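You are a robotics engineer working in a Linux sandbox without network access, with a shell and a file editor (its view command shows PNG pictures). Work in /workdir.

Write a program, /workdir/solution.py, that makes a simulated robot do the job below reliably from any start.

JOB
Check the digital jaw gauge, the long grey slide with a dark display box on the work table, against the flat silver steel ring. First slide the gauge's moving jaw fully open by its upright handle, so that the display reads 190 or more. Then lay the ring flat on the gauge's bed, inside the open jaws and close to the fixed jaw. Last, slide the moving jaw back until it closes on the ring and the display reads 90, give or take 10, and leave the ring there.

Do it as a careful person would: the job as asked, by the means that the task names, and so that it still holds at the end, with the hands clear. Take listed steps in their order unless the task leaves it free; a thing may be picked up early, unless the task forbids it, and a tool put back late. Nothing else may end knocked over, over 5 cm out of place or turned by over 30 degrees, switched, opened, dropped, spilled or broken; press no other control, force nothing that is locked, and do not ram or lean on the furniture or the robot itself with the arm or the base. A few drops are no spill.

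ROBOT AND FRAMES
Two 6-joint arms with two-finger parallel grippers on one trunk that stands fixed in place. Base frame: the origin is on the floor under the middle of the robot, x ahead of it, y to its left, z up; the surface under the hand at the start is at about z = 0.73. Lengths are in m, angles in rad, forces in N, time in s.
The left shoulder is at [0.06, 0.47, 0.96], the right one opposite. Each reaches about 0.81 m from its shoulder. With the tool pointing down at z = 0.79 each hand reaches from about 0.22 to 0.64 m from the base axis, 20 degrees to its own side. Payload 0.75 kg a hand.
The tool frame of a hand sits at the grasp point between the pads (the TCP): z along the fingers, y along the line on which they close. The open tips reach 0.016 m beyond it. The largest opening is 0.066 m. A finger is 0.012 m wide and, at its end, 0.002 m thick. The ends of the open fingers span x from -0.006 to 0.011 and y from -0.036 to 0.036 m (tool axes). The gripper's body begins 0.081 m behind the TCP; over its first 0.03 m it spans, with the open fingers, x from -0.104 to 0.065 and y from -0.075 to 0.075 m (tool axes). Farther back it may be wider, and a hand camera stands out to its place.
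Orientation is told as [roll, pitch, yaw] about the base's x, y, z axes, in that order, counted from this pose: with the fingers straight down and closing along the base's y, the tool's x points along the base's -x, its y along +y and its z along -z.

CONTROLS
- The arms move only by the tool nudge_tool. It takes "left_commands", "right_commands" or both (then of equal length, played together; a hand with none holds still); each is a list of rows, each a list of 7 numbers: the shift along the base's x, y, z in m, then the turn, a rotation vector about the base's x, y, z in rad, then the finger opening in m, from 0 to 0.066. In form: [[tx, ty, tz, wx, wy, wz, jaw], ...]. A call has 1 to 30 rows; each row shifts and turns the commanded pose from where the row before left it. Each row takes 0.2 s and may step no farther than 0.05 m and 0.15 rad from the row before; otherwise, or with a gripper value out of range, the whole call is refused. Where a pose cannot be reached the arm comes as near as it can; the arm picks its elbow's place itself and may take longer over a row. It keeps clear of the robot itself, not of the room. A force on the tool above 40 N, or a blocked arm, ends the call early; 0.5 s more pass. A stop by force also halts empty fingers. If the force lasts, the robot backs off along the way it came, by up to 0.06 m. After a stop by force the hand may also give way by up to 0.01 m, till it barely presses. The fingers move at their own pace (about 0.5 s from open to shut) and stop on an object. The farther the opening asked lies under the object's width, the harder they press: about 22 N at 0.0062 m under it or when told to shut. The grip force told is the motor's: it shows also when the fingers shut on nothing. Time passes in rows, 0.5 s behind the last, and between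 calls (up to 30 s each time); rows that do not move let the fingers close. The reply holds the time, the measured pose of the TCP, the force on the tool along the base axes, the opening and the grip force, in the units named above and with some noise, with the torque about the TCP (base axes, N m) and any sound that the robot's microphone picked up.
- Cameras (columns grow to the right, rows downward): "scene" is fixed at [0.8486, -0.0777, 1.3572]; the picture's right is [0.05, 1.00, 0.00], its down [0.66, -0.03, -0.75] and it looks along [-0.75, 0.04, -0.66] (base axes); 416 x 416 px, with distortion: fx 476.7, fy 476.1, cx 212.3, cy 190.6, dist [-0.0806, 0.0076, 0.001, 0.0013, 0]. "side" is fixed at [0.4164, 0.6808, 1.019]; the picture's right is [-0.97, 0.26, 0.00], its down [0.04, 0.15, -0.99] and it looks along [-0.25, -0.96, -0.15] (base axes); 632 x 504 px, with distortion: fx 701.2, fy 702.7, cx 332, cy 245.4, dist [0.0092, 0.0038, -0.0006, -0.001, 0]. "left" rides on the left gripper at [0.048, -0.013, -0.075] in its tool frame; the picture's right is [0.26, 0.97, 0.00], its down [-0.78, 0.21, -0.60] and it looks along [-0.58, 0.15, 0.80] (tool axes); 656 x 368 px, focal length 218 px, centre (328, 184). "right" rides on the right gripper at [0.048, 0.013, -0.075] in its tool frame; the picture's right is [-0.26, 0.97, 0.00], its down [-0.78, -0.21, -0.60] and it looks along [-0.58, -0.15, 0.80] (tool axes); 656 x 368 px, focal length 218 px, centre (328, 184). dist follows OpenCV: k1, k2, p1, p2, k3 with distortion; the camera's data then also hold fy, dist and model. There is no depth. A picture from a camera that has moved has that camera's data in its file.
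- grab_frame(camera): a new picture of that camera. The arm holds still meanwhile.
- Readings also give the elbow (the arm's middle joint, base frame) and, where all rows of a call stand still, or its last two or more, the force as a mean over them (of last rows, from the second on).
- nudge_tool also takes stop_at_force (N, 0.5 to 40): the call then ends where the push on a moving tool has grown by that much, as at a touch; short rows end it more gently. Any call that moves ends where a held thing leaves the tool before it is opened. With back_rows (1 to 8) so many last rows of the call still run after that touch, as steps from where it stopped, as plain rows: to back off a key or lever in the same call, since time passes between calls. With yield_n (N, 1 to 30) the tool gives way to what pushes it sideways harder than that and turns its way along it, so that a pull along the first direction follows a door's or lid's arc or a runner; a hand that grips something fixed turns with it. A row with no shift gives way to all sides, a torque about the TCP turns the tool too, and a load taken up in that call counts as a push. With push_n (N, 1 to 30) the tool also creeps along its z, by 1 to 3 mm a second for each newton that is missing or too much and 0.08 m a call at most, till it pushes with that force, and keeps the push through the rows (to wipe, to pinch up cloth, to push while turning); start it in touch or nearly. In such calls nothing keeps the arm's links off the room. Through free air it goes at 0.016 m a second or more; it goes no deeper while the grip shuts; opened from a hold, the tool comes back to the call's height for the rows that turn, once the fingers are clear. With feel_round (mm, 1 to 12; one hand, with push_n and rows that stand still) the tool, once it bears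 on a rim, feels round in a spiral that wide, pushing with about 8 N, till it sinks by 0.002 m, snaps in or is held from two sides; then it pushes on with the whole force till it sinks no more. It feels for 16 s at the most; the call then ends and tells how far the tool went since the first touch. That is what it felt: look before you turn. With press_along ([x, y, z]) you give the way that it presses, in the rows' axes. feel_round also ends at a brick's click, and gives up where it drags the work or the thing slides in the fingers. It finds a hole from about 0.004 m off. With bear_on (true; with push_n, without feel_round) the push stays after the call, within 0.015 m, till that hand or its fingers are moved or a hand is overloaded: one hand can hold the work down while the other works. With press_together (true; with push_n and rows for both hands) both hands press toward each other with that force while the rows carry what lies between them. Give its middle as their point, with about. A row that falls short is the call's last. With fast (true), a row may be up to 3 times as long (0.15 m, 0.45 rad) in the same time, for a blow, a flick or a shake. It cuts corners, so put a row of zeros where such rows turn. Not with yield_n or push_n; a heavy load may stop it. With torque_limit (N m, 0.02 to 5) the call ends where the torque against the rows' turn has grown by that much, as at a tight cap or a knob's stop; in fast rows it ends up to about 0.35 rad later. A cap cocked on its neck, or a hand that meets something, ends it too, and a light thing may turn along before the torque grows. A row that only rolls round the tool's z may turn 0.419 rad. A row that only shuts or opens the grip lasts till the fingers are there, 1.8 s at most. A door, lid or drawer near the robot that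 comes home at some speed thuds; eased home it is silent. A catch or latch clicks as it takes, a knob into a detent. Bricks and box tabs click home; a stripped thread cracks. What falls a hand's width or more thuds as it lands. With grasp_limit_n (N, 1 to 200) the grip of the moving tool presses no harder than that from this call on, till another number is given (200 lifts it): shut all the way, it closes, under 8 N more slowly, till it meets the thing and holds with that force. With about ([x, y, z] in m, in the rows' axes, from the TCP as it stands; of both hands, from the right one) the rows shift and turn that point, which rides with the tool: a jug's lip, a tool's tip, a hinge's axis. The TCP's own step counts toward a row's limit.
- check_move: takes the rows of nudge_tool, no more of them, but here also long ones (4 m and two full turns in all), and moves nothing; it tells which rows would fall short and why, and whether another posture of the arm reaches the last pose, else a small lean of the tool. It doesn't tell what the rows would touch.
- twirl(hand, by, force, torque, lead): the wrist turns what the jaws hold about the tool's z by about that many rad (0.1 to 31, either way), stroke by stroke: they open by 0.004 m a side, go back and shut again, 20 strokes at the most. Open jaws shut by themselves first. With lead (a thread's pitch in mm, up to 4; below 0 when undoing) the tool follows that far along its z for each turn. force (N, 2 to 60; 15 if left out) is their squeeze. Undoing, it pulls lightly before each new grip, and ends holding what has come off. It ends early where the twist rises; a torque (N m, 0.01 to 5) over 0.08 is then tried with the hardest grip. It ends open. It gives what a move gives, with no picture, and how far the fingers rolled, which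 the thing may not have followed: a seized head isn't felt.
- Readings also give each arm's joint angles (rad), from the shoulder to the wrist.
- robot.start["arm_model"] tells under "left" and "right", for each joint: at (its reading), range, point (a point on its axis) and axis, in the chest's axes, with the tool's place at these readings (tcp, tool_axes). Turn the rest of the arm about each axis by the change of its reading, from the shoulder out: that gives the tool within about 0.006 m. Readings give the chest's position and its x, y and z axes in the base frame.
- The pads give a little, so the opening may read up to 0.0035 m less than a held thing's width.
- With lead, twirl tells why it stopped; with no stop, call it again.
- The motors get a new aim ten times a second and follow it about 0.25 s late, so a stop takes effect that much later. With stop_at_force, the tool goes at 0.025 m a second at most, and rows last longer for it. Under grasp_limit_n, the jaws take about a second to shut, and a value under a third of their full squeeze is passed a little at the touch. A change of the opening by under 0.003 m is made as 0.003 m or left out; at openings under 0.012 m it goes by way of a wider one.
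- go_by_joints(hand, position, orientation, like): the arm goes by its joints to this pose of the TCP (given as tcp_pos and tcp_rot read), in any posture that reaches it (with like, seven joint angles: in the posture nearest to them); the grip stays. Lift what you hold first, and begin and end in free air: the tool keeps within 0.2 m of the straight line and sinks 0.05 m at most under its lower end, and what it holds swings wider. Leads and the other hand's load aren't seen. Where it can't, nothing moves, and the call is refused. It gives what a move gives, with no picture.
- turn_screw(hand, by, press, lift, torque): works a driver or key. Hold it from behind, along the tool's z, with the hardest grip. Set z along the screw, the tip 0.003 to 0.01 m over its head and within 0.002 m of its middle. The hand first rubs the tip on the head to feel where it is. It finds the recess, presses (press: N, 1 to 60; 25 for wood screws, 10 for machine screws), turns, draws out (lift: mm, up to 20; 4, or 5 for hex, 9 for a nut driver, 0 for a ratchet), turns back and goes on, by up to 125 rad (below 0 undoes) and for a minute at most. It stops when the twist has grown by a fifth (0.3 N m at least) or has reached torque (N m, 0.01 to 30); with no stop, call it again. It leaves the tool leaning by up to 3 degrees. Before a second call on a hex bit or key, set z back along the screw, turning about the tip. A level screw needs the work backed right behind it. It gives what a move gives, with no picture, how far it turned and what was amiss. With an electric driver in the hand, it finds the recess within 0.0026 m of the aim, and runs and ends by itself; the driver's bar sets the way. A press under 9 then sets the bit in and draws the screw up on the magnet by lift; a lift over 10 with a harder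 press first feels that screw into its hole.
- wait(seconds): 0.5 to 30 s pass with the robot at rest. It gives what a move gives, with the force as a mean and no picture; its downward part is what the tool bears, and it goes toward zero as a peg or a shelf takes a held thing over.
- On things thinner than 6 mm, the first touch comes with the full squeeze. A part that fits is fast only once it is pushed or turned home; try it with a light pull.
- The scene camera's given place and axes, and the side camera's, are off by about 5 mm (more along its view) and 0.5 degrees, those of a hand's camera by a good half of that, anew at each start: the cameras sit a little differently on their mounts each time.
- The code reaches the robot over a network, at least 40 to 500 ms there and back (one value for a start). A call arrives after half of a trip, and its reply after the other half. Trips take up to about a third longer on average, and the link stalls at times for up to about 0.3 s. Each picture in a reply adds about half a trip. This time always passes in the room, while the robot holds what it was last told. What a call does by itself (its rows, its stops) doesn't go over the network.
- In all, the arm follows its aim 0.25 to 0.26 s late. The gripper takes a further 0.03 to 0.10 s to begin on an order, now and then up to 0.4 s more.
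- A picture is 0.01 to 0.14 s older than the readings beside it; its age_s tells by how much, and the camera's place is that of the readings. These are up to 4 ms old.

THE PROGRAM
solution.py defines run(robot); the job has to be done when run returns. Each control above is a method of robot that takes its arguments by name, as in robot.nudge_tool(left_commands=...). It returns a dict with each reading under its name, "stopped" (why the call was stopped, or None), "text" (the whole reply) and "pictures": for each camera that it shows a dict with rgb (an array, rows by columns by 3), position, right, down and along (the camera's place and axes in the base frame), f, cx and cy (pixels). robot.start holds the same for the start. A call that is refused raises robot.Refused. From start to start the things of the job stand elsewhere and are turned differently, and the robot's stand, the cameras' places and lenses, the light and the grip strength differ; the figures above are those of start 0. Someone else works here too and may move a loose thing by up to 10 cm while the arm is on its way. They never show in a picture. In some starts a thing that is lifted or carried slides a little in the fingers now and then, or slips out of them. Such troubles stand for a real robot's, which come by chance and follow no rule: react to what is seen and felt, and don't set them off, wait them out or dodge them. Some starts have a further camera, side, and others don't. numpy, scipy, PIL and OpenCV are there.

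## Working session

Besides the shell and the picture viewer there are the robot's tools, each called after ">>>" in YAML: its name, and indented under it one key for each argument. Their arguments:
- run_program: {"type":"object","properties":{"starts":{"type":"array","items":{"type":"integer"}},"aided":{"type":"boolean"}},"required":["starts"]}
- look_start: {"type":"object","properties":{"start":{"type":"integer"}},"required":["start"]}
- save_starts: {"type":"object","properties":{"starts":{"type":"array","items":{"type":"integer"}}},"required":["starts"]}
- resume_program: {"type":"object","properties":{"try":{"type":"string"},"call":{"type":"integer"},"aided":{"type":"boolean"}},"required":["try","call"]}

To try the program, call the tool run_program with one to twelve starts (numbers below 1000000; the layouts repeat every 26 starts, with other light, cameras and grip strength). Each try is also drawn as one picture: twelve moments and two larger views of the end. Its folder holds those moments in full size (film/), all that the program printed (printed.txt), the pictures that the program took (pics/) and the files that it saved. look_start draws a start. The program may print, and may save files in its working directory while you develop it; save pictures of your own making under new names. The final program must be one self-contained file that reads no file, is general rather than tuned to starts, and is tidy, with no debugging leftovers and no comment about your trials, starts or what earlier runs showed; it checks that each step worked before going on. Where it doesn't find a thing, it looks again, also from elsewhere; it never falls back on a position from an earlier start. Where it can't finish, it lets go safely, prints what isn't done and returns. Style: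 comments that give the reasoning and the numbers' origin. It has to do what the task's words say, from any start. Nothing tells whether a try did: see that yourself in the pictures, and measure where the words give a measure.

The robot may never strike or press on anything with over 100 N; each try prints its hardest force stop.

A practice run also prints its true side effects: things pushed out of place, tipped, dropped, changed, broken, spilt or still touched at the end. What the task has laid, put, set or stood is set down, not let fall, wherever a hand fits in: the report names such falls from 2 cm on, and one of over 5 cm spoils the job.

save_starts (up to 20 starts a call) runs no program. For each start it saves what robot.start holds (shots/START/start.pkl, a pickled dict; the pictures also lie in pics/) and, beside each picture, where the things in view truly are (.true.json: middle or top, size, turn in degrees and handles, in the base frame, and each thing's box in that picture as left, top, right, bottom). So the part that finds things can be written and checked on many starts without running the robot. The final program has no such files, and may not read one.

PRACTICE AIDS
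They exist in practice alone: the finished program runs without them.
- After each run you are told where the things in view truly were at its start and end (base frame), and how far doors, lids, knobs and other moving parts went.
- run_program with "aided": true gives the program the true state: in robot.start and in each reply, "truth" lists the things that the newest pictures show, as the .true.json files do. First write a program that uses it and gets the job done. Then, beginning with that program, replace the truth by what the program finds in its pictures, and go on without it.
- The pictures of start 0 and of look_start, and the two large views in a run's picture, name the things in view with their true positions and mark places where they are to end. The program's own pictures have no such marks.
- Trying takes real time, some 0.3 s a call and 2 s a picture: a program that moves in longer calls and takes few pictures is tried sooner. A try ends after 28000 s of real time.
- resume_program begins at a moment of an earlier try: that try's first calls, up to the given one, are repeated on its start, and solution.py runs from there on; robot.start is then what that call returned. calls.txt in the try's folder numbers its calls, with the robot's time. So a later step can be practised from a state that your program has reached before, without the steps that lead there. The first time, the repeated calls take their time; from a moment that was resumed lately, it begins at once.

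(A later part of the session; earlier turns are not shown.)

View /workdir/runs/024_start110/film.png

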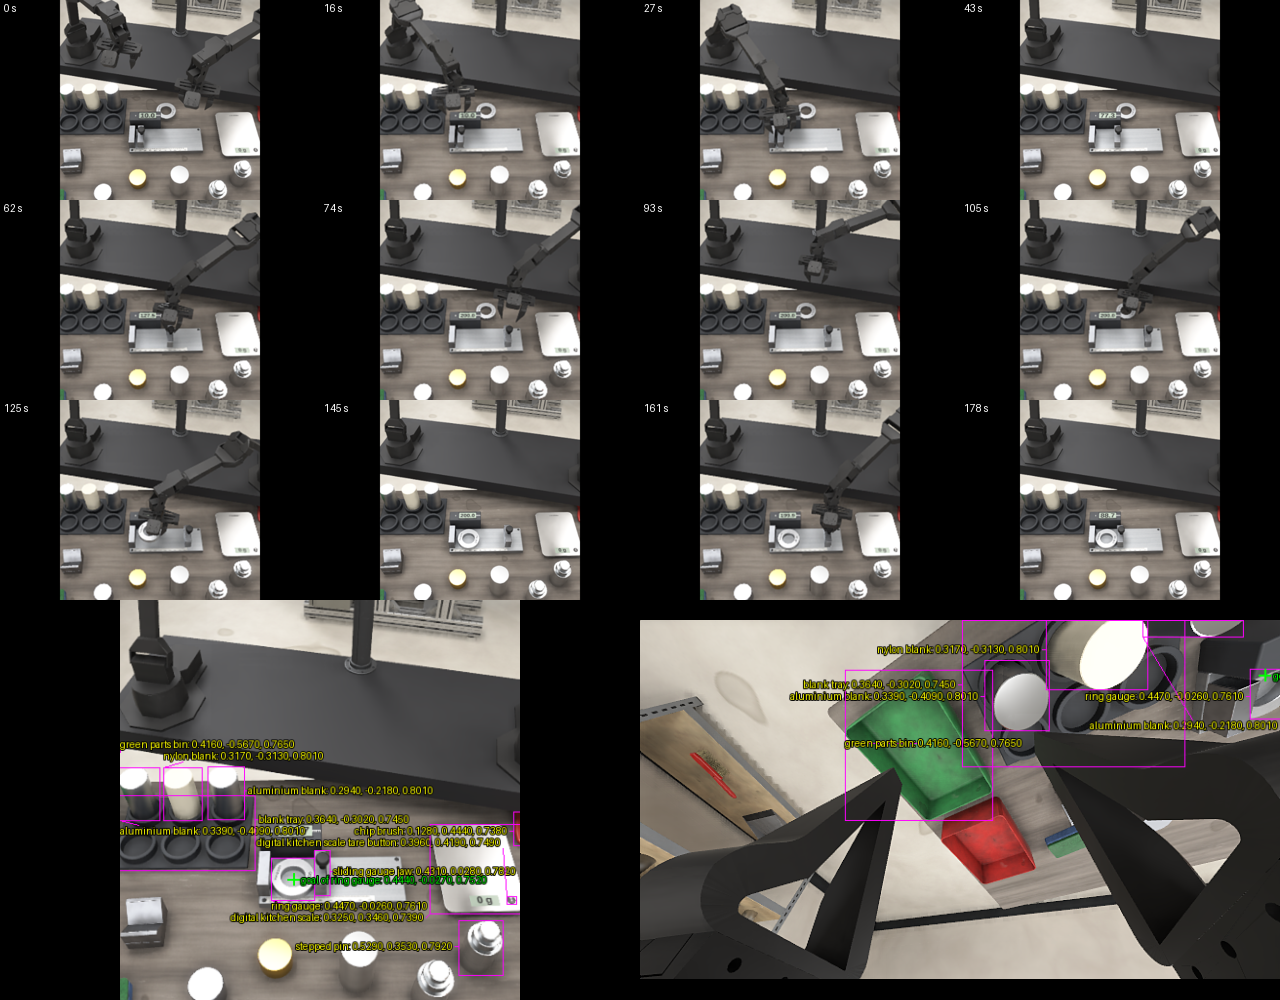

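>>> run_program:
  starts: [116,117,118,119,120,121,122,123,124,125,126,127]

```text
start 116: the program ran to its end; ended at 260 s after 170 calls; force stops 0; side effects: none; picture: runs/025_start116/film.png
truly, at the start (base frame, m): sliding gauge jaw middle [0.499, -0.098, 0.782], slid to 0.19 (shut 0.0, open 0.2); ring gauge middle [0.311, -0.013, 0.739], turned -180.0 degrees; jaw gauge bed top [0.491, -0.067, 0.752], turned 103.0 degrees; aluminium blank middle [0.344, -0.268, 0.801], turned 90.0 degrees; nylon blank middle [0.367, -0.363, 0.801], turned 90.0 degrees; blank tray middle [0.414, -0.352, 0.745], turned 103.0 degrees; aluminium blank middle [0.389, -0.459, 0.801], turned 90.0 degrees; brass slug middle [0.666, -0.067, 0.75], turned 90.0 degrees; digital kitchen scale middle [0.375, 0.296, 0.739], turned 103.0 degrees; steel v-block middle [0.657, -0.336, 0.758], turned 107.0 degrees; aluminium blank middle [0.661, 0.086, 0.793], turned 90.0 degrees; steel slug middle [0.752, -0.17, 0.755], turned 90.0 degrees
truly, at the end (base frame, m): sliding gauge jaw middle [0.48, -0.02, 0.782], slid to 0.11 (shut 0.0, open 0.2); ring gauge middle [0.491, -0.077, 0.761], turned -168.0 degrees; jaw gauge bed top [0.491, -0.067, 0.752], turned 103.0 degrees; aluminium blank middle [0.389, -0.459, 0.801], turned 90.0 degrees; nylon blank middle [0.367, -0.363, 0.801], turned 90.0 degrees; aluminium blank middle [0.344, -0.268, 0.801], turned 90.0 degrees; rubber stamp middle [0.451, 0.54, 0.769], turned 103.0 degrees; digital kitchen scale tare button middle [0.446, 0.369, 0.749], slid to -0.0 (shut 0.0, open 0.002); chip brush middle [0.178, 0.394, 0.738], turned -177.0 degrees; digital kitchen scale middle [0.375, 0.296, 0.739], turned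 103.0 degrees; blank tray middle [0.414, -0.352, 0.745], turned 103.0 degrees; green parts bin middle [0.467, -0.617, 0.765], turned 105.0 degrees; ink pad middle [0.39, 0.67, 0.738], turned 103.0 degrees; stepped pin middle [0.579, 0.303, 0.792], turned 90.0 degrees
truly, parts that move: sliding gauge jaw slides from 0 (shut) to 200 (open) mm: 190 at the start, -0 to 190 on the way, 110 at the end; digital kitchen scale tare button slides from 0 (shut) to 2 (open) mm: -0 at the start, -0 to -0 on the way, -0 at the end
Looking again, since the ring is not where it was
Done: the jaw is closed on the ring, at a gap of 90 mm.

start 117: the program crashed; ended at 238 s after 60 calls; force stops 0; side effects: none; picture: runs/025_start117/film.png
truly, at the start (base frame, m): sliding gauge jaw middle [0.499, -0.148, 0.782], slid to 0.19 (shut 0.0, open 0.2); ring gauge middle [0.222, -0.045, 0.739], turned 0.0 degrees; jaw gauge bed top [0.491, -0.117, 0.752], turned 103.0 degrees; aluminium blank middle [0.344, -0.318, 0.801], turned 90.0 degrees; nylon blank middle [0.367, -0.413, 0.801], turned 90.0 degrees; blank tray middle [0.414, -0.402, 0.745], turned 103.0 degrees; aluminium blank middle [0.389, -0.509, 0.801], turned 90.0 degrees; digital kitchen scale middle [0.375, 0.246, 0.739], turned 103.0 degrees; steel v-block middle [0.657, -0.386, 0.758], turned 107.0 degrees; digital kitchen scale tare button middle [0.446, 0.319, 0.749], slid to -0.0 (shut 0.0, open 0.002); chip brush middle [0.178, 0.343, 0.738], turned -177.0 degrees; stepped pin middle [0.579, 0.253, 0.792], turned 90.0 degrees; brass slug middle [0.666, -0.117, 0.75], turned 90.0 degrees
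truly, at the end (base frame, m): sliding gauge jaw middle [0.455, 0.037, 0.782], slid to -0.0 (shut 0.0, open 0.2); ring gauge middle [0.222, -0.045, 0.739], turned 0.0 degrees; jaw gauge bed top [0.491, -0.117, 0.752], turned 103.0 degrees; nylon blank middle [0.367, -0.413, 0.801], turned 90.0 degrees; aluminium blank middle [0.389, -0.509, 0.801], turned 90.0 degrees; aluminium blank middle [0.344, -0.318, 0.801], turned 90.0 degrees; blank tray middle [0.414, -0.402, 0.745], turned 103.0 degrees; rubber stamp middle [0.452, 0.49, 0.769], turned 103.0 degrees; chip brush middle [0.178, 0.343, 0.738], turned -177.0 degrees; digital kitchen scale tare button middle [0.446, 0.319, 0.749], slid to -0.0 (shut 0.0, open 0.002); ink pad middle [0.391, 0.619, 0.738], turned 103.0 degrees; green parts bin middle [0.466, -0.667, 0.765], turned 105.0 degrees; digital kitchen scale middle [0.375, 0.246, 0.739], turned 103.0 degrees
truly, parts that move: sliding gauge jaw slides from 0 (shut) to 200 (open) mm: 190 at the start, -0 to 190 on the way, -0 at the end; digital kitchen scale tare button slides from 0 (shut) to 2 (open) mm: -0 at the start, -0 to -0 on the way, -0 at the end; small spray bottle trigger turns from 0 (shut) to 20 (open) degrees: -0 at the start, -0 to -0 on the way, -0 at the end
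Looking again, since the ring is not where it was
Looking again, since the ring is not where it was
Looking again, since the ring is not where it was
Looking again, since the ring is not where it was
Looking again, since the ring is not where it was
Looking again, since the ring is not where it was
Looking again, since the ring is not where it was
Looking again, since the ring is not where it was
Traceback (most recent call last):
  File "solution.py", line 1260, in run
    print("Not done:", ", ".join(steps[job.opened + job.laid:]))
                                 ~~~~~^^^^^^^^^^^^^^^^^^^^^^^^
TypeError: slice indices must be integers or None or have an __index__ method

start 118: the program crashed; ended at 344 s after 190 calls; force stops 8, the hardest at 55 N; side effects: none; picture: runs/025_start118/film.png
truly, at the start (base frame, m): sliding gauge jaw middle [0.499, -0.198, 0.782], slid to 0.19 (shut 0.0, open 0.2); ring gauge middle [0.252, -0.099, 0.739], turned 0.0 degrees; jaw gauge bed top [0.491, -0.167, 0.752], turned 103.0 degrees; aluminium blank middle [0.344, -0.368, 0.801], turned 90.0 degrees; digital kitchen scale middle [0.375, 0.196, 0.739], turned 103.0 degrees; nylon blank middle [0.367, -0.463, 0.801], turned 90.0 degrees; digital kitchen scale tare button middle [0.446, 0.269, 0.749], slid to -0.0 (shut 0.0, open 0.002); stepped pin middle [0.579, 0.203, 0.792], turned 90.0 degrees; blank tray middle [0.414, -0.452, 0.745], turned 103.0 degrees; aluminium blank middle [0.389, -0.559, 0.801], turned 90.0 degrees; aluminium blank middle [0.661, -0.014, 0.793], turned 90.0 degrees; stepped pin middle [0.67, 0.121, 0.792], turned 90.0 degrees; chip brush middle [0.178, 0.293, 0.738], turned -177.0 degrees; steel v-block middle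 [0.657, -0.436, 0.758], turned 107.0 degrees; brass slug middle [0.666, -0.167, 0.75], turned 90.0 degrees; steel slug middle [0.752, -0.27, 0.755], turned 90.0 degrees
truly, at the end (base frame, m): sliding gauge jaw middle [0.455, -0.013, 0.782], slid to -0.0 (shut 0.0, open 0.2); ring gauge middle [0.252, -0.099, 0.739], turned 0.0 degrees; jaw gauge bed top [0.491, -0.167, 0.752], turned 103.0 degrees; nylon blank middle [0.367, -0.463, 0.801], turned 90.0 degrees; aluminium blank middle [0.344, -0.368, 0.801], turned 90.0 degrees; aluminium blank middle [0.389, -0.559, 0.801], turned 90.0 degrees; blank tray middle [0.414, -0.452, 0.745], turned 103.0 degrees; rubber stamp middle [0.452, 0.44, 0.769], turned 103.0 degrees; ink pad middle [0.391, 0.569, 0.738], turned 103.0 degrees; chip brush middle [0.178, 0.293, 0.738], turned -177.0 degrees; digital kitchen scale tare button middle [0.446, 0.269, 0.749], slid to -0.0 (shut 0.0, open 0.002); digital kitchen scale middle [0.375, 0.196, 0.739], turned 103.0 degrees; green parts bin middle [0.466, -0.717, 0.765], turned 105.0 degrees; batch card middle [0.537, 0.645, 0.73], turned 107.0 degrees; marker pen middle [0.603, 0.496, 0.739], turned 163.0 degrees
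truly, parts that move: sliding gauge jaw slides from 0 (shut) to 200 (open) mm: 190 at the start, -0 to 190 on the way, -0 at the end; digital kitchen scale tare button slides from 0 (shut) to 2 (open) mm: -0 at the start, -0 to -0 on the way, -0 at the end; small spray bottle trigger turns from 0 (shut) to 20 (open) degrees: -0 at the start, -0 to -0 on the way, -0 at the end
Looking again, since stopped in row 2 (right hand): the force on the tool passed its limit at 46 N (the readings are from after the stop); the commanded pose is now the measured one
Looking again, since stopped in row 2 (right hand): the force on the tool passed its limit at 40 N (the readings are from after the stop); the commanded pose is now the measured one
Looking again, since stopped in row 2 (right hand): the force on the tool passed its limit at 47 N (the readings are from after the stop); the commanded pose is now the measured one
Looking again, since stopped in row 2 (right hand): the force on the tool passed its limit at 40 N (the readings are from after the stop); the commanded pose is now the measured one
Looking again, since stopped in row 2 (right hand): the force on the tool passed its limit at 40 N (the readings are from after the stop); the commanded pose is now the measured one
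Looking again, since stopped in row 2 (right hand): the force on the tool passed its limit at 42 N (the readings are from after the stop); the commanded pose is now the measured one
Looking again, since stopped in row 2 (right hand): the force on the tool passed its limit at 40 N (the readings are from after the stop); the commanded pose is now the measured one
Looking again, since stopped in row 2 (right hand): the force on the tool passed its limit at 55 N (the readings are from after the stop); the commanded pose is now the measured one
Traceback (most recent call last):
  File "solution.py", line 1260, in run
    print("Not done:", ", ".join(steps[job.opened + job.laid:]))
                                 ~~~~~^^^^^^^^^^^^^^^^^^^^^^^^
TypeError: slice indices must be integers or None or have an __index__ method

start 119: the program ran to its end; ended at 142 s after 97 calls; force stops 0; side effects: none; picture: runs/025_start119/film.png
truly, at the start (base frame, m): sliding gauge jaw middle [0.549, -0.248, 0.782], slid to 0.19 (shut 0.0, open 0.2); ring gauge middle [0.294, -0.151, 0.739], turned 89.0 degrees; jaw gauge bed top [0.541, -0.217, 0.752], turned 103.0 degrees; aluminium blank middle [0.394, -0.418, 0.801], turned 90.0 degrees; nylon blank middle [0.417, -0.513, 0.801], turned 90.0 degrees; blank tray middle [0.464, -0.502, 0.745], turned 103.0 degrees; aluminium blank middle [0.439, -0.609, 0.801], turned 90.0 degrees; digital kitchen scale middle [0.425, 0.146, 0.739], turned 103.0 degrees; steel v-block middle [0.707, -0.486, 0.758], turned 107.0 degrees; chip brush middle [0.228, 0.243, 0.738], turned -177.0 degrees; brass slug middle [0.716, -0.217, 0.75], turned 90.0 degrees; steel slug middle [0.802, -0.32, 0.755], turned 90.0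 degrees
truly, at the end (base frame, m): sliding gauge jaw middle [0.531, -0.171, 0.782], slid to 0.1108 (shut 0.0, open 0.2); ring gauge middle [0.543, -0.227, 0.761], turned 96.0 degrees; jaw gauge bed top [0.541, -0.217, 0.752], turned 103.0 degrees; aluminium blank middle [0.394, -0.418, 0.801], turned 90.0 degrees; nylon blank middle [0.417, -0.513, 0.801], turned 90.0 degrees; aluminium blank middle [0.439, -0.609, 0.801], turned 90.0 degrees; blank tray middle [0.464, -0.502, 0.745], turned 103.0 degrees; ink pad middle [0.441, 0.519, 0.738], turned 103.0 degrees; chip brush middle [0.228, 0.243, 0.738], turned -177.0 degrees
truly, parts that move: sliding gauge jaw slides from 0 (shut) to 200 (open) mm: 190 at the start, -0 to 190.1 on the way, 110.8 at the end; small spray bottle trigger turns from 0 (shut) to 20 (open) degrees: -0 at the start, -0 to -0 on the way, -0 at the end; digital kitchen scale tare button slides from 0 (shut) to 2 (open) mm: -0 at the start, -0 to -0 on the way, -0 at the end
Done: the jaw is closed on the ring, at a gap of 89 mm.

start 120: the program ran to its end; ended at 238 s after 142 calls; force stops 0; side effects: none; picture: runs/025_start120/film.png
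truly, at the start (base frame, m): sliding gauge jaw middle [0.499, -0.098, 0.782], slid to 0.19 (shut 0.0, open 0.2); ring gauge middle [0.316, 0.004, 0.739], turned -89.0 degrees; jaw gauge bed top [0.491, -0.067, 0.752], turned 103.0 degrees; aluminium blank middle [0.344, -0.268, 0.801], turned 90.0 degrees; digital kitchen scale middle [0.375, 0.296, 0.739], turned 103.0 degrees; nylon blank middle [0.367, -0.363, 0.801], turned 90.0 degrees; digital kitchen scale tare button middle [0.446, 0.369, 0.749], slid to -0.0 (shut 0.0, open 0.002); stepped pin middle [0.579, 0.303, 0.792], turned 90.0 degrees; blank tray middle [0.414, -0.352, 0.745], turned 103.0 degrees; aluminium blank middle [0.661, 0.086, 0.793], turned 90.0 degrees; aluminium blank middle [0.389, -0.459, 0.801], turned 90.0 degrees; stepped pin middle [0.67, 0.221, 0.792], turned 90.0 degrees; chip brush middle [0.178, 0.393, 0.738], turned -177.0 degrees
truly, at the end (base frame, m): sliding gauge jaw middle [0.481, -0.021, 0.782], slid to 0.111 (shut 0.0, open 0.2); ring gauge middle [0.494, -0.077, 0.761], turned -64.0 degrees; jaw gauge bed top [0.491, -0.067, 0.752], turned 103.0 degrees; aluminium blank middle [0.389, -0.459, 0.801], turned 90.0 degrees; nylon blank middle [0.367, -0.363, 0.801], turned 90.0 degrees; chip brush middle [0.178, 0.393, 0.738], turned -177.0 degrees; aluminium blank middle [0.344, -0.268, 0.801], turned 90.0 degrees; digital kitchen scale tare button middle [0.446, 0.369, 0.749], slid to -0.0 (shut 0.0, open 0.002); digital kitchen scale middle [0.375, 0.296, 0.739], turned 103.0 degrees; blank tray middle [0.414, -0.352, 0.745], turned 103.0 degrees; green parts bin middle [0.466, -0.617, 0.765], turned 105.0 degrees; stepped pin middle [0.579, 0.303, 0.792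], turned 90.0 degrees
truly, parts that move: sliding gauge jaw slides from 0 (shut) to 200 (open) mm: 190 at the start, -0 to 190.3 on the way, 111 at the end; digital kitchen scale tare button slides from 0 (shut) to 2 (open) mm: -0 at the start, -0 to -0 on the way, -0 at the end
Done: the jaw is closed on the ring, at a gap of 90 mm.

start 121: the program ran to its end; ended at 250 s after 158 calls; force stops 0; side effects: none; picture: runs/025_start121/film.png
truly, at the start (base frame, m): sliding gauge jaw middle [0.449, -0.048, 0.782], slid to 0.19 (shut 0.0, open 0.2); ring gauge middle [0.241, -0.004, 0.739], turned 89.0 degrees; jaw gauge bed top [0.441, -0.017, 0.752], turned 103.0 degrees; aluminium blank middle [0.294, -0.218, 0.801], turned 90.0 degrees; nylon blank middle [0.317, -0.313, 0.801], turned 90.0 degrees; aluminium blank middle [0.611, 0.136, 0.793], turned 90.0 degrees; blank tray middle [0.364, -0.302, 0.745], turned 103.0 degrees; digital kitchen scale middle [0.325, 0.346, 0.739], turned 103.0 degrees; stepped pin middle [0.529, 0.353, 0.792], turned 90.0 degrees; brass slug middle [0.616, -0.017, 0.75], turned 90.0 degrees; stepped pin middle [0.62, 0.271, 0.792], turned 90.0 degrees; aluminium blank middle [0.339, -0.409, 0.801], turned 90.0 degrees; steel v-block middle [0.607, -0.286, 0.758], turned 107.0 degrees; digital kitchen scale tare button middle [0.396, 0.419, 0.749], slid to -0.0 (shut 0.0, open 0.002); steel slug middle [0.702, -0.12, 0.755], turned 90.0 degrees
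truly, at the end (base frame, m): sliding gauge jaw middle [0.43, 0.029, 0.782], slid to 0.1104 (shut 0.0, open 0.2); ring gauge middle [0.444, -0.027, 0.761], turned 139.0 degrees; jaw gauge bed top [0.441, -0.017, 0.752], turned 103.0 degrees; aluminium blank middle [0.339, -0.409, 0.801], turned 90.0 degrees; nylon blank middle [0.317, -0.313, 0.801], turned 90.0 degrees; digital kitchen scale tare button middle [0.396, 0.419, 0.749], slid to -0.0 (shut 0.0, open 0.002); digital kitchen scale middle [0.325, 0.346, 0.739], turned 103.0 degrees; green parts bin middle [0.416, -0.567, 0.765], turned 105.0 degrees; chip brush middle [0.128, 0.443, 0.738], turned -177.0 degrees; aluminium blank middle [0.294, -0.218, 0.801], turned 90.0 degrees; blank tray middle [0.364, -0.302, 0.745], turned 103.0 degrees; stepped pin middle [0.529, 0.353, 0.792], turned 90.0 degrees; marker pen middle [0.553, 0.646, 0.739], turned 163.0 degrees
truly, parts that move: sliding gauge jaw slides from 0 (shut) to 200 (open) mm: 190 at the start, -0 to 190 on the way, 110.4 at the end; digital kitchen scale tare button slides from 0 (shut) to 2 (open) mm: -0 at the start, -0 to -0 on the way, -0 at the end
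Looking again, since the ring is not where it was
Done: the jaw is closed on the ring, at a gap of 90 mm.

start 122: the program ran to its end; ended at 162 s after 107 calls; force stops 0; side effects: none; picture: runs/025_start122/film.png
truly, at the start (base frame, m): sliding gauge jaw middle [0.549, -0.148, 0.782], slid to 0.19 (shut 0.0, open 0.2); ring gauge middle [0.329, -0.129, 0.739], turned -90.0 degrees; jaw gauge bed top [0.541, -0.117, 0.752], turned 103.0 degrees; aluminium blank middle [0.394, -0.318, 0.801], turned 90.0 degrees; nylon blank middle [0.417, -0.413, 0.801], turned 90.0 degrees; blank tray middle [0.464, -0.402, 0.745], turned 103.0 degrees; aluminium blank middle [0.439, -0.509, 0.801], turned 90.0 degrees; digital kitchen scale middle [0.425, 0.246, 0.739], turned 103.0 degrees; steel v-block middle [0.707, -0.386, 0.758], turned 107.0 degrees; digital kitchen scale tare button middle [0.496, 0.319, 0.749], slid to -0.0 (shut 0.0, open 0.002); brass slug middle [0.716, -0.117, 0.75], turned 90.0 degrees; stepped pin middle [0.629, 0.253, 0.792], turned 90.0 degrees; chip brush middle [0.228, 0.343, 0.738], turned -177.0 degrees; aluminium blank middle [0.711, 0.036, 0.793], turned 90.0 degrees; green parts bin middle [0.516, -0.667, 0.765], turned 105.0 degrees; steel slug middle [0.802, -0.22, 0.755], turned 90.0 degrees
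truly, at the end (base frame, m): sliding gauge jaw middle [0.531, -0.071, 0.782], slid to 0.111 (shut 0.0, open 0.2); ring gauge middle [0.545, -0.127, 0.761], turned -175.0 degrees; jaw gauge bed top [0.541, -0.117, 0.752], turned 103.0 degrees; nylon blank middle [0.417, -0.413, 0.801], turned 90.0 degrees; aluminium blank middle [0.439, -0.509, 0.801], turned 90.0 degrees; aluminium blank middle [0.394, -0.318, 0.801], turned 90.0 degrees; chip brush middle [0.228, 0.343, 0.738], turned -177.0 degrees; blank tray middle [0.464, -0.402, 0.745], turned 103.0 degrees; rubber stamp middle [0.502, 0.49, 0.769], turned 103.0 degrees; ink pad middle [0.441, 0.619, 0.738], turned 103.0 degrees; digital kitchen scale tare button middle [0.496, 0.319, 0.749], slid to -0.0 (shut 0.0, open 0.002); digital kitchen scale middle [0.425, 0.246, 0.739], turned 103.0 degrees; green parts bin middle [0.516, -0.667, 0.765], turned 105.0 degrees
truly, parts that move: sliding gauge jaw slides from 0 (shut) to 200 (open) mm: 190 at the start, -0 to 190.5 on the way, 111 at the end; digital kitchen scale tare button slides from 0 (shut) to 2 (open) mm: -0 at the start, -0 to -0 on the way, -0 at the end; small spray bottle trigger turns from 0 (shut) to 20 (open) degrees: -0 at the start, -0 to -0 on the way, -0 at the end
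Looking again, since the ring is not where it was
Done: the jaw is closed on the ring, at a gap of 89 mm.

start 123: the program ran to its end; ended at 334 s after 193 calls; force stops 1, the hardest at 40 N; side effects: none; picture: runs/025_start123/film.png
truly, at the start (base frame, m): sliding gauge jaw middle [0.499, -0.048, 0.782], slid to 0.19 (shut 0.0, open 0.2); ring gauge middle [0.287, 0.035, 0.739], turned -1.0 degrees; jaw gauge bed top [0.491, -0.017, 0.752], turned 103.0 degrees; aluminium blank middle [0.344, -0.218, 0.801], turned 90.0 degrees; nylon blank middle [0.367, -0.313, 0.801], turned 90.0 degrees; blank tray middle [0.414, -0.302, 0.745], turned 103.0 degrees; aluminium blank middle [0.389, -0.409, 0.801], turned 90.0 degrees; digital kitchen scale middle [0.375, 0.346, 0.739], turned 103.0 degrees; brass slug middle [0.666, -0.017, 0.75], turned 90.0 degrees; digital kitchen scale tare button middle [0.446, 0.419, 0.749], slid to -0.0 (shut 0.0, open 0.002); stepped pin middle [0.579, 0.353, 0.792], turned 90.0 degrees; steel v-block middle [0.657, -0.286, 0.758], turned 107.0 degrees; aluminium blank middle [0.661, 0.136, 0.793], turned 90.0 degrees; chip brush middle [0.178, 0.444, 0.738], turned -177.0 degrees
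truly, at the end (base frame, m): sliding gauge jaw middle [0.48, 0.029, 0.782], slid to 0.1107 (shut 0.0, open 0.2); ring gauge middle [0.485, -0.029, 0.761], turned 20.0 degrees; jaw gauge bed top [0.491, -0.017, 0.752], turned 103.0 degrees; aluminium blank middle [0.389, -0.409, 0.801], turned 90.0 degrees; nylon blank middle [0.367, -0.313, 0.801], turned 90.0 degrees; chip brush middle [0.178, 0.444, 0.738], turned -177.0 degrees; digital kitchen scale middle [0.375, 0.346, 0.739], turned 103.0 degrees; digital kitchen scale tare button middle [0.446, 0.419, 0.749], slid to -0.0 (shut 0.0, open 0.002); aluminium blank middle [0.344, -0.218, 0.801], turned 90.0 degrees; green parts bin middle [0.466, -0.567, 0.765], turned 105.0 degrees; blank tray middle [0.414, -0.302, 0.745], turned 103.0 degrees; stepped pin middle [0.579, 0.353, 0.792], turned 90.0 degrees
truly, parts that move: sliding gauge jaw slides from 0 (shut) to 200 (open) mm: 190 at the start, -0 to 190 on the way, 110.7 at the end; digital kitchen scale tare button slides from 0 (shut) to 2 (open) mm: -0 at the start, -0 to -0 on the way, -0 at the end
Looking again, since the left arm has fallen short
Looking again, since the ring is not where it was
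Looking again, since the left arm has fallen short
The carry was held up: the left arm cannot reach
The carry was held up: the left arm cannot reach
The carry was held up: the left arm cannot reach
The carry was held up: the left arm cannot reach
The carry was held up: the left arm cannot reach
The carry was held up: the left arm cannot reach
The carry was held up: the left arm cannot reach
The carry was held up: the left arm cannot reach
Looking again, since the ring does not come into place
Looking again, since stopped in row 4 (left hand): the force on the tool passed its limit at 40 N (the readings are from after the stop); the commanded pose is now the measured one
Done: the jaw is closed on the ring, at a gap of 90 mm.

start 124: the program ran to its end; ended at 194 s after 110 calls; force stops 0; side effects: none; picture: runs/025_start124/film.png
truly, at the start (base frame, m): sliding gauge jaw middle [0.549, -0.098, 0.782], slid to 0.19 (shut 0.0, open 0.2); ring gauge middle [0.308, -0.026, 0.739], turned -180.0 degrees; jaw gauge bed top [0.541, -0.067, 0.752], turned 103.0 degrees; aluminium blank middle [0.394, -0.268, 0.801], turned 90.0 degrees; digital kitchen scale middle [0.425, 0.296, 0.739], turned 103.0 degrees; nylon blank middle [0.417, -0.363, 0.801], turned 90.0 degrees; digital kitchen scale tare button middle [0.496, 0.369, 0.749], slid to -0.0 (shut 0.0, open 0.002); chip brush middle [0.228, 0.393, 0.738], turned -177.0 degrees; stepped pin middle [0.629, 0.303, 0.792], turned 90.0 degrees; blank tray middle [0.464, -0.352, 0.745], turned 103.0 degrees; aluminium blank middle [0.711, 0.086, 0.793], turned 90.0 degrees; aluminium blank middle [0.439, -0.459, 0.801], turned 90.0 degrees; stepped pin middle [0.72, 0.221, 0.792],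 turned 90.0 degrees
truly, at the end (base frame, m): sliding gauge jaw middle [0.531, -0.023, 0.782], slid to 0.1126 (shut 0.0, open 0.2); ring gauge middle [0.547, -0.077, 0.761], turned 88.0 degrees; jaw gauge bed top [0.541, -0.067, 0.752], turned 103.0 degrees; aluminium blank middle [0.439, -0.459, 0.801], turned 90.0 degrees; nylon blank middle [0.417, -0.363, 0.801], turned 90.0 degrees; chip brush middle [0.228, 0.393, 0.738], turned -177.0 degrees; aluminium blank middle [0.394, -0.268, 0.801], turned 90.0 degrees; digital kitchen scale tare button middle [0.496, 0.369, 0.749], slid to -0.0 (shut 0.0, open 0.002); digital kitchen scale middle [0.425, 0.296, 0.739], turned 103.0 degrees; blank tray middle [0.464, -0.352, 0.745], turned 103.0 degrees; green parts bin middle [0.516, -0.617, 0.765], turned 105.0 degrees
truly, parts that move: sliding gauge jaw slides from 0 (shut) to 200 (open) mm: 190 at the start, -0 to 190 on the way, 112.6 at the end; digital kitchen scale tare button slides from 0 (shut) to 2 (open) mm: -0 at the start, -0 to -0 on the way, -0 at the end
Done: the jaw is closed on the ring, at a gap of 87 mm.

start 125: the program ran to its end; ended at 258 s after 148 calls; force stops 0; side effects: none; picture: runs/025_start125/film.png
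truly, at the start (base frame, m): sliding gauge jaw middle [0.549, -0.148, 0.782], slid to 0.19 (shut 0.0, open 0.2); ring gauge middle [0.301, -0.042, 0.739], turned 89.0 degrees; jaw gauge bed top [0.541, -0.117, 0.752], turned 103.0 degrees; aluminium blank middle [0.394, -0.318, 0.801], turned 90.0 degrees; nylon blank middle [0.417, -0.413, 0.801], turned 90.0 degrees; digital kitchen scale middle [0.425, 0.246, 0.739], turned 103.0 degrees; blank tray middle [0.464, -0.402, 0.745], turned 103.0 degrees; digital kitchen scale tare button middle [0.496, 0.319, 0.749], slid to -0.0 (shut 0.0, open 0.002); aluminium blank middle [0.439, -0.509, 0.801], turned 90.0 degrees; chip brush middle [0.228, 0.343, 0.738], turned -177.0 degrees; stepped pin middle [0.629, 0.253, 0.792], turned 90.0 degrees; aluminium blank middle [0.711, 0.036, 0.793], turned 90.0 degrees; brass slug middle [0.716, -0.117, 0.75], turned 90.0 degrees; stepped pin middle [0.72, 0.171, 0.792], turned 90.0 degrees
truly, at the end (base frame, m): sliding gauge jaw middle [0.531, -0.073, 0.782], slid to 0.1131 (shut 0.0, open 0.2); ring gauge middle [0.542, -0.129, 0.761], turned 88.0 degrees; jaw gauge bed top [0.541, -0.117, 0.752], turned 103.0 degrees; nylon blank middle [0.417, -0.413, 0.801], turned 90.0 degrees; aluminium blank middle [0.439, -0.509, 0.801], turned 90.0 degrees; aluminium blank middle [0.394, -0.318, 0.801], turned 90.0 degrees; chip brush middle [0.228, 0.343, 0.738], turned -177.0 degrees; rubber stamp middle [0.502, 0.49, 0.769], turned 103.0 degrees; blank tray middle [0.464, -0.402, 0.745], turned 103.0 degrees; ink pad middle [0.441, 0.619, 0.738], turned 103.0 degrees; digital kitchen scale tare button middle [0.496, 0.319, 0.749], slid to -0.0 (shut 0.0, open 0.002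); digital kitchen scale middle [0.425, 0.246, 0.739], turned 103.0 degrees; green parts bin middle [0.516, -0.667, 0.765], turned 105.0 degrees
truly, parts that move: sliding gauge jaw slides from 0 (shut) to 200 (open) mm: 190 at the start, -0 to 190 on the way, 113.1 at the end; digital kitchen scale tare button slides from 0 (shut) to 2 (open) mm: -0 at the start, -0 to -0 on the way, -0 at the end; small spray bottle trigger turns from 0 (shut) to 20 (open) degrees: -0 at the start, -0 to -0 on the way, -0 at the end
Looking again, since the ring is not where it was
Done: the jaw is closed on the ring, at a gap of 87 mm.

start 126: the program ran to its end; ended at 255 s after 154 calls; force stops 0; side effects: none; picture: runs/025_start126/film.png
truly, at the start (base frame, m): sliding gauge jaw middle [0.449, -0.098, 0.782], slid to 0.19 (shut 0.0, open 0.2); ring gauge middle [0.245, -0.008, 0.739], turned 0.0 degrees; jaw gauge bed top [0.441, -0.067, 0.752], turned 103.0 degrees; aluminium blank middle [0.294, -0.268, 0.801], turned 90.0 degrees; nylon blank middle [0.317, -0.363, 0.801], turned 90.0 degrees; digital kitchen scale middle [0.325, 0.296, 0.739], turned 103.0 degrees; blank tray middle [0.364, -0.352, 0.745], turned 103.0 degrees; aluminium blank middle [0.611, 0.086, 0.793], turned 90.0 degrees; stepped pin middle [0.529, 0.303, 0.792], turned 90.0 degrees; aluminium blank middle [0.339, -0.459, 0.801], turned 90.0 degrees; digital kitchen scale tare button middle [0.396, 0.369, 0.749], slid to -0.0 (shut 0.0, open 0.002); stepped pin middle [0.62, 0.221, 0.792], turned 90.0 degrees; brass slug middle [0.616, -0.067, 0.75], turned 90.0 degrees; steel v-block middle [0.607, -0.336, 0.758], turned 107.0 degrees
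truly, at the end (base frame, m): sliding gauge jaw middle [0.431, -0.021, 0.782], slid to 0.111 (shut 0.0, open 0.2); ring gauge middle [0.442, -0.078, 0.761], turned 5.0 degrees; jaw gauge bed top [0.441, -0.067, 0.752], turned 103.0 degrees; aluminium blank middle [0.339, -0.459, 0.801], turned 90.0 degrees; nylon blank middle [0.317, -0.363, 0.801], turned 90.0 degrees; rubber stamp middle [0.402, 0.54, 0.769], turned 103.0 degrees; aluminium blank middle [0.294, -0.268, 0.801], turned 90.0 degrees; digital kitchen scale tare button middle [0.396, 0.369, 0.749], slid to -0.0 (shut 0.0, open 0.002); blank tray middle [0.364, -0.352, 0.745], turned 103.0 degrees; digital kitchen scale middle [0.325, 0.296, 0.739], turned 103.0 degrees; green parts bin middle [0.416, -0.617, 0.765], turned 105.0 degrees; chip brush middle [0.128, 0.393, 0.738], turned -177.0 degrees; ink pad middle [0.341, 0.669, 0.738], turned 103.0 degrees; stepped pin middle [0.529, 0.303, 0.792], turned 90.0 degrees
truly, parts that move: sliding gauge jaw slides from 0 (shut) to 200 (open) mm: 190 at the start, -0 to 190 on the way, 111 at the end; digital kitchen scale tare button slides from 0 (shut) to 2 (open) mm: -0 at the start, -0 to -0 on the way, -0 at the end
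Looking again, since the ring is not where it was
Done: the jaw is closed on the ring, at a gap of 89 mm.

start 127: the program ran to its end; ended at 270 s after 155 calls; force stops 0; side effects: none; picture: runs/025_start127/film.png
truly, at the start (base frame, m): sliding gauge jaw middle [0.449, -0.098, 0.782], slid to 0.19 (shut 0.0, open 0.2); ring gauge middle [0.253, -0.032, 0.739], turned 180.0 degrees; jaw gauge bed top [0.441, -0.067, 0.752], turned 103.0 degrees; aluminium blank middle [0.294, -0.268, 0.801], turned 90.0 degrees; nylon blank middle [0.317, -0.363, 0.801], turned 90.0 degrees; digital kitchen scale middle [0.325, 0.296, 0.739], turned 103.0 degrees; blank tray middle [0.364, -0.352, 0.745], turned 103.0 degrees; stepped pin middle [0.529, 0.303, 0.792], turned 90.0 degrees; aluminium blank middle [0.611, 0.086, 0.793], turned 90.0 degrees; digital kitchen scale tare button middle [0.396, 0.369, 0.749], slid to -0.0 (shut 0.0, open 0.002); stepped pin middle [0.62, 0.222, 0.792], turned 90.0 degrees; aluminium blank middle [0.339, -0.459, 0.801], turned 90.0 degrees; brass slug middle [0.616, -0.067, 0.75], turned 90.0 degrees; steel v-block middle [0.607, -0.336, 0.758], turned 107.0 degrees; chip brush middle [0.128, 0.394, 0.738], turned -177.0 degrees
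truly, at the end (base frame, m): sliding gauge jaw middle [0.43, -0.021, 0.782], slid to 0.1107 (shut 0.0, open 0.2); ring gauge middle [0.441, -0.078, 0.761], turned -174.0 degrees; jaw gauge bed top [0.441, -0.067, 0.752], turned 103.0 degrees; aluminium blank middle [0.339, -0.459, 0.801], turned 90.0 degrees; nylon blank middle [0.317, -0.363, 0.801], turned 90.0 degrees; aluminium blank middle [0.294, -0.268, 0.801], turned 90.0 degrees; rubber stamp middle [0.401, 0.54, 0.769], turned 103.0 degrees; blank tray middle [0.364, -0.352, 0.745], turned 103.0 degrees; digital kitchen scale tare button middle [0.396, 0.369, 0.749], slid to -0.0 (shut 0.0, open 0.002); green parts bin middle [0.417, -0.617, 0.765], turned 105.0 degrees; digital kitchen scale middle [0.325, 0.296, 0.739], turned 103.0 degrees; chip brush middle [0.128, 0.394, 0.738], turned -177.0 degrees; ink pad middle [0.34, 0.67, 0.738], turned 103.0 degrees; stepped pin middle [0.529, 0.303, 0.792], turned 90.0 degrees
truly, parts that move: sliding gauge jaw slides from 0 (shut) to 200 (open) mm: 190 at the start, -0 to 190 on the way, 110.7 at the end; digital kitchen scale tare button slides from 0 (shut) to 2 (open) mm: -0 at the start, -0 to -0 on the way, -0 at the end
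The carry was held up: stopped in row 8 (right hand): the held thing left the tool; the commanded pose is now the measured one
Looking again, since the ring is not in the fingers
Done: the jaw is closed on the ring, at a gap of 90 mm.
```

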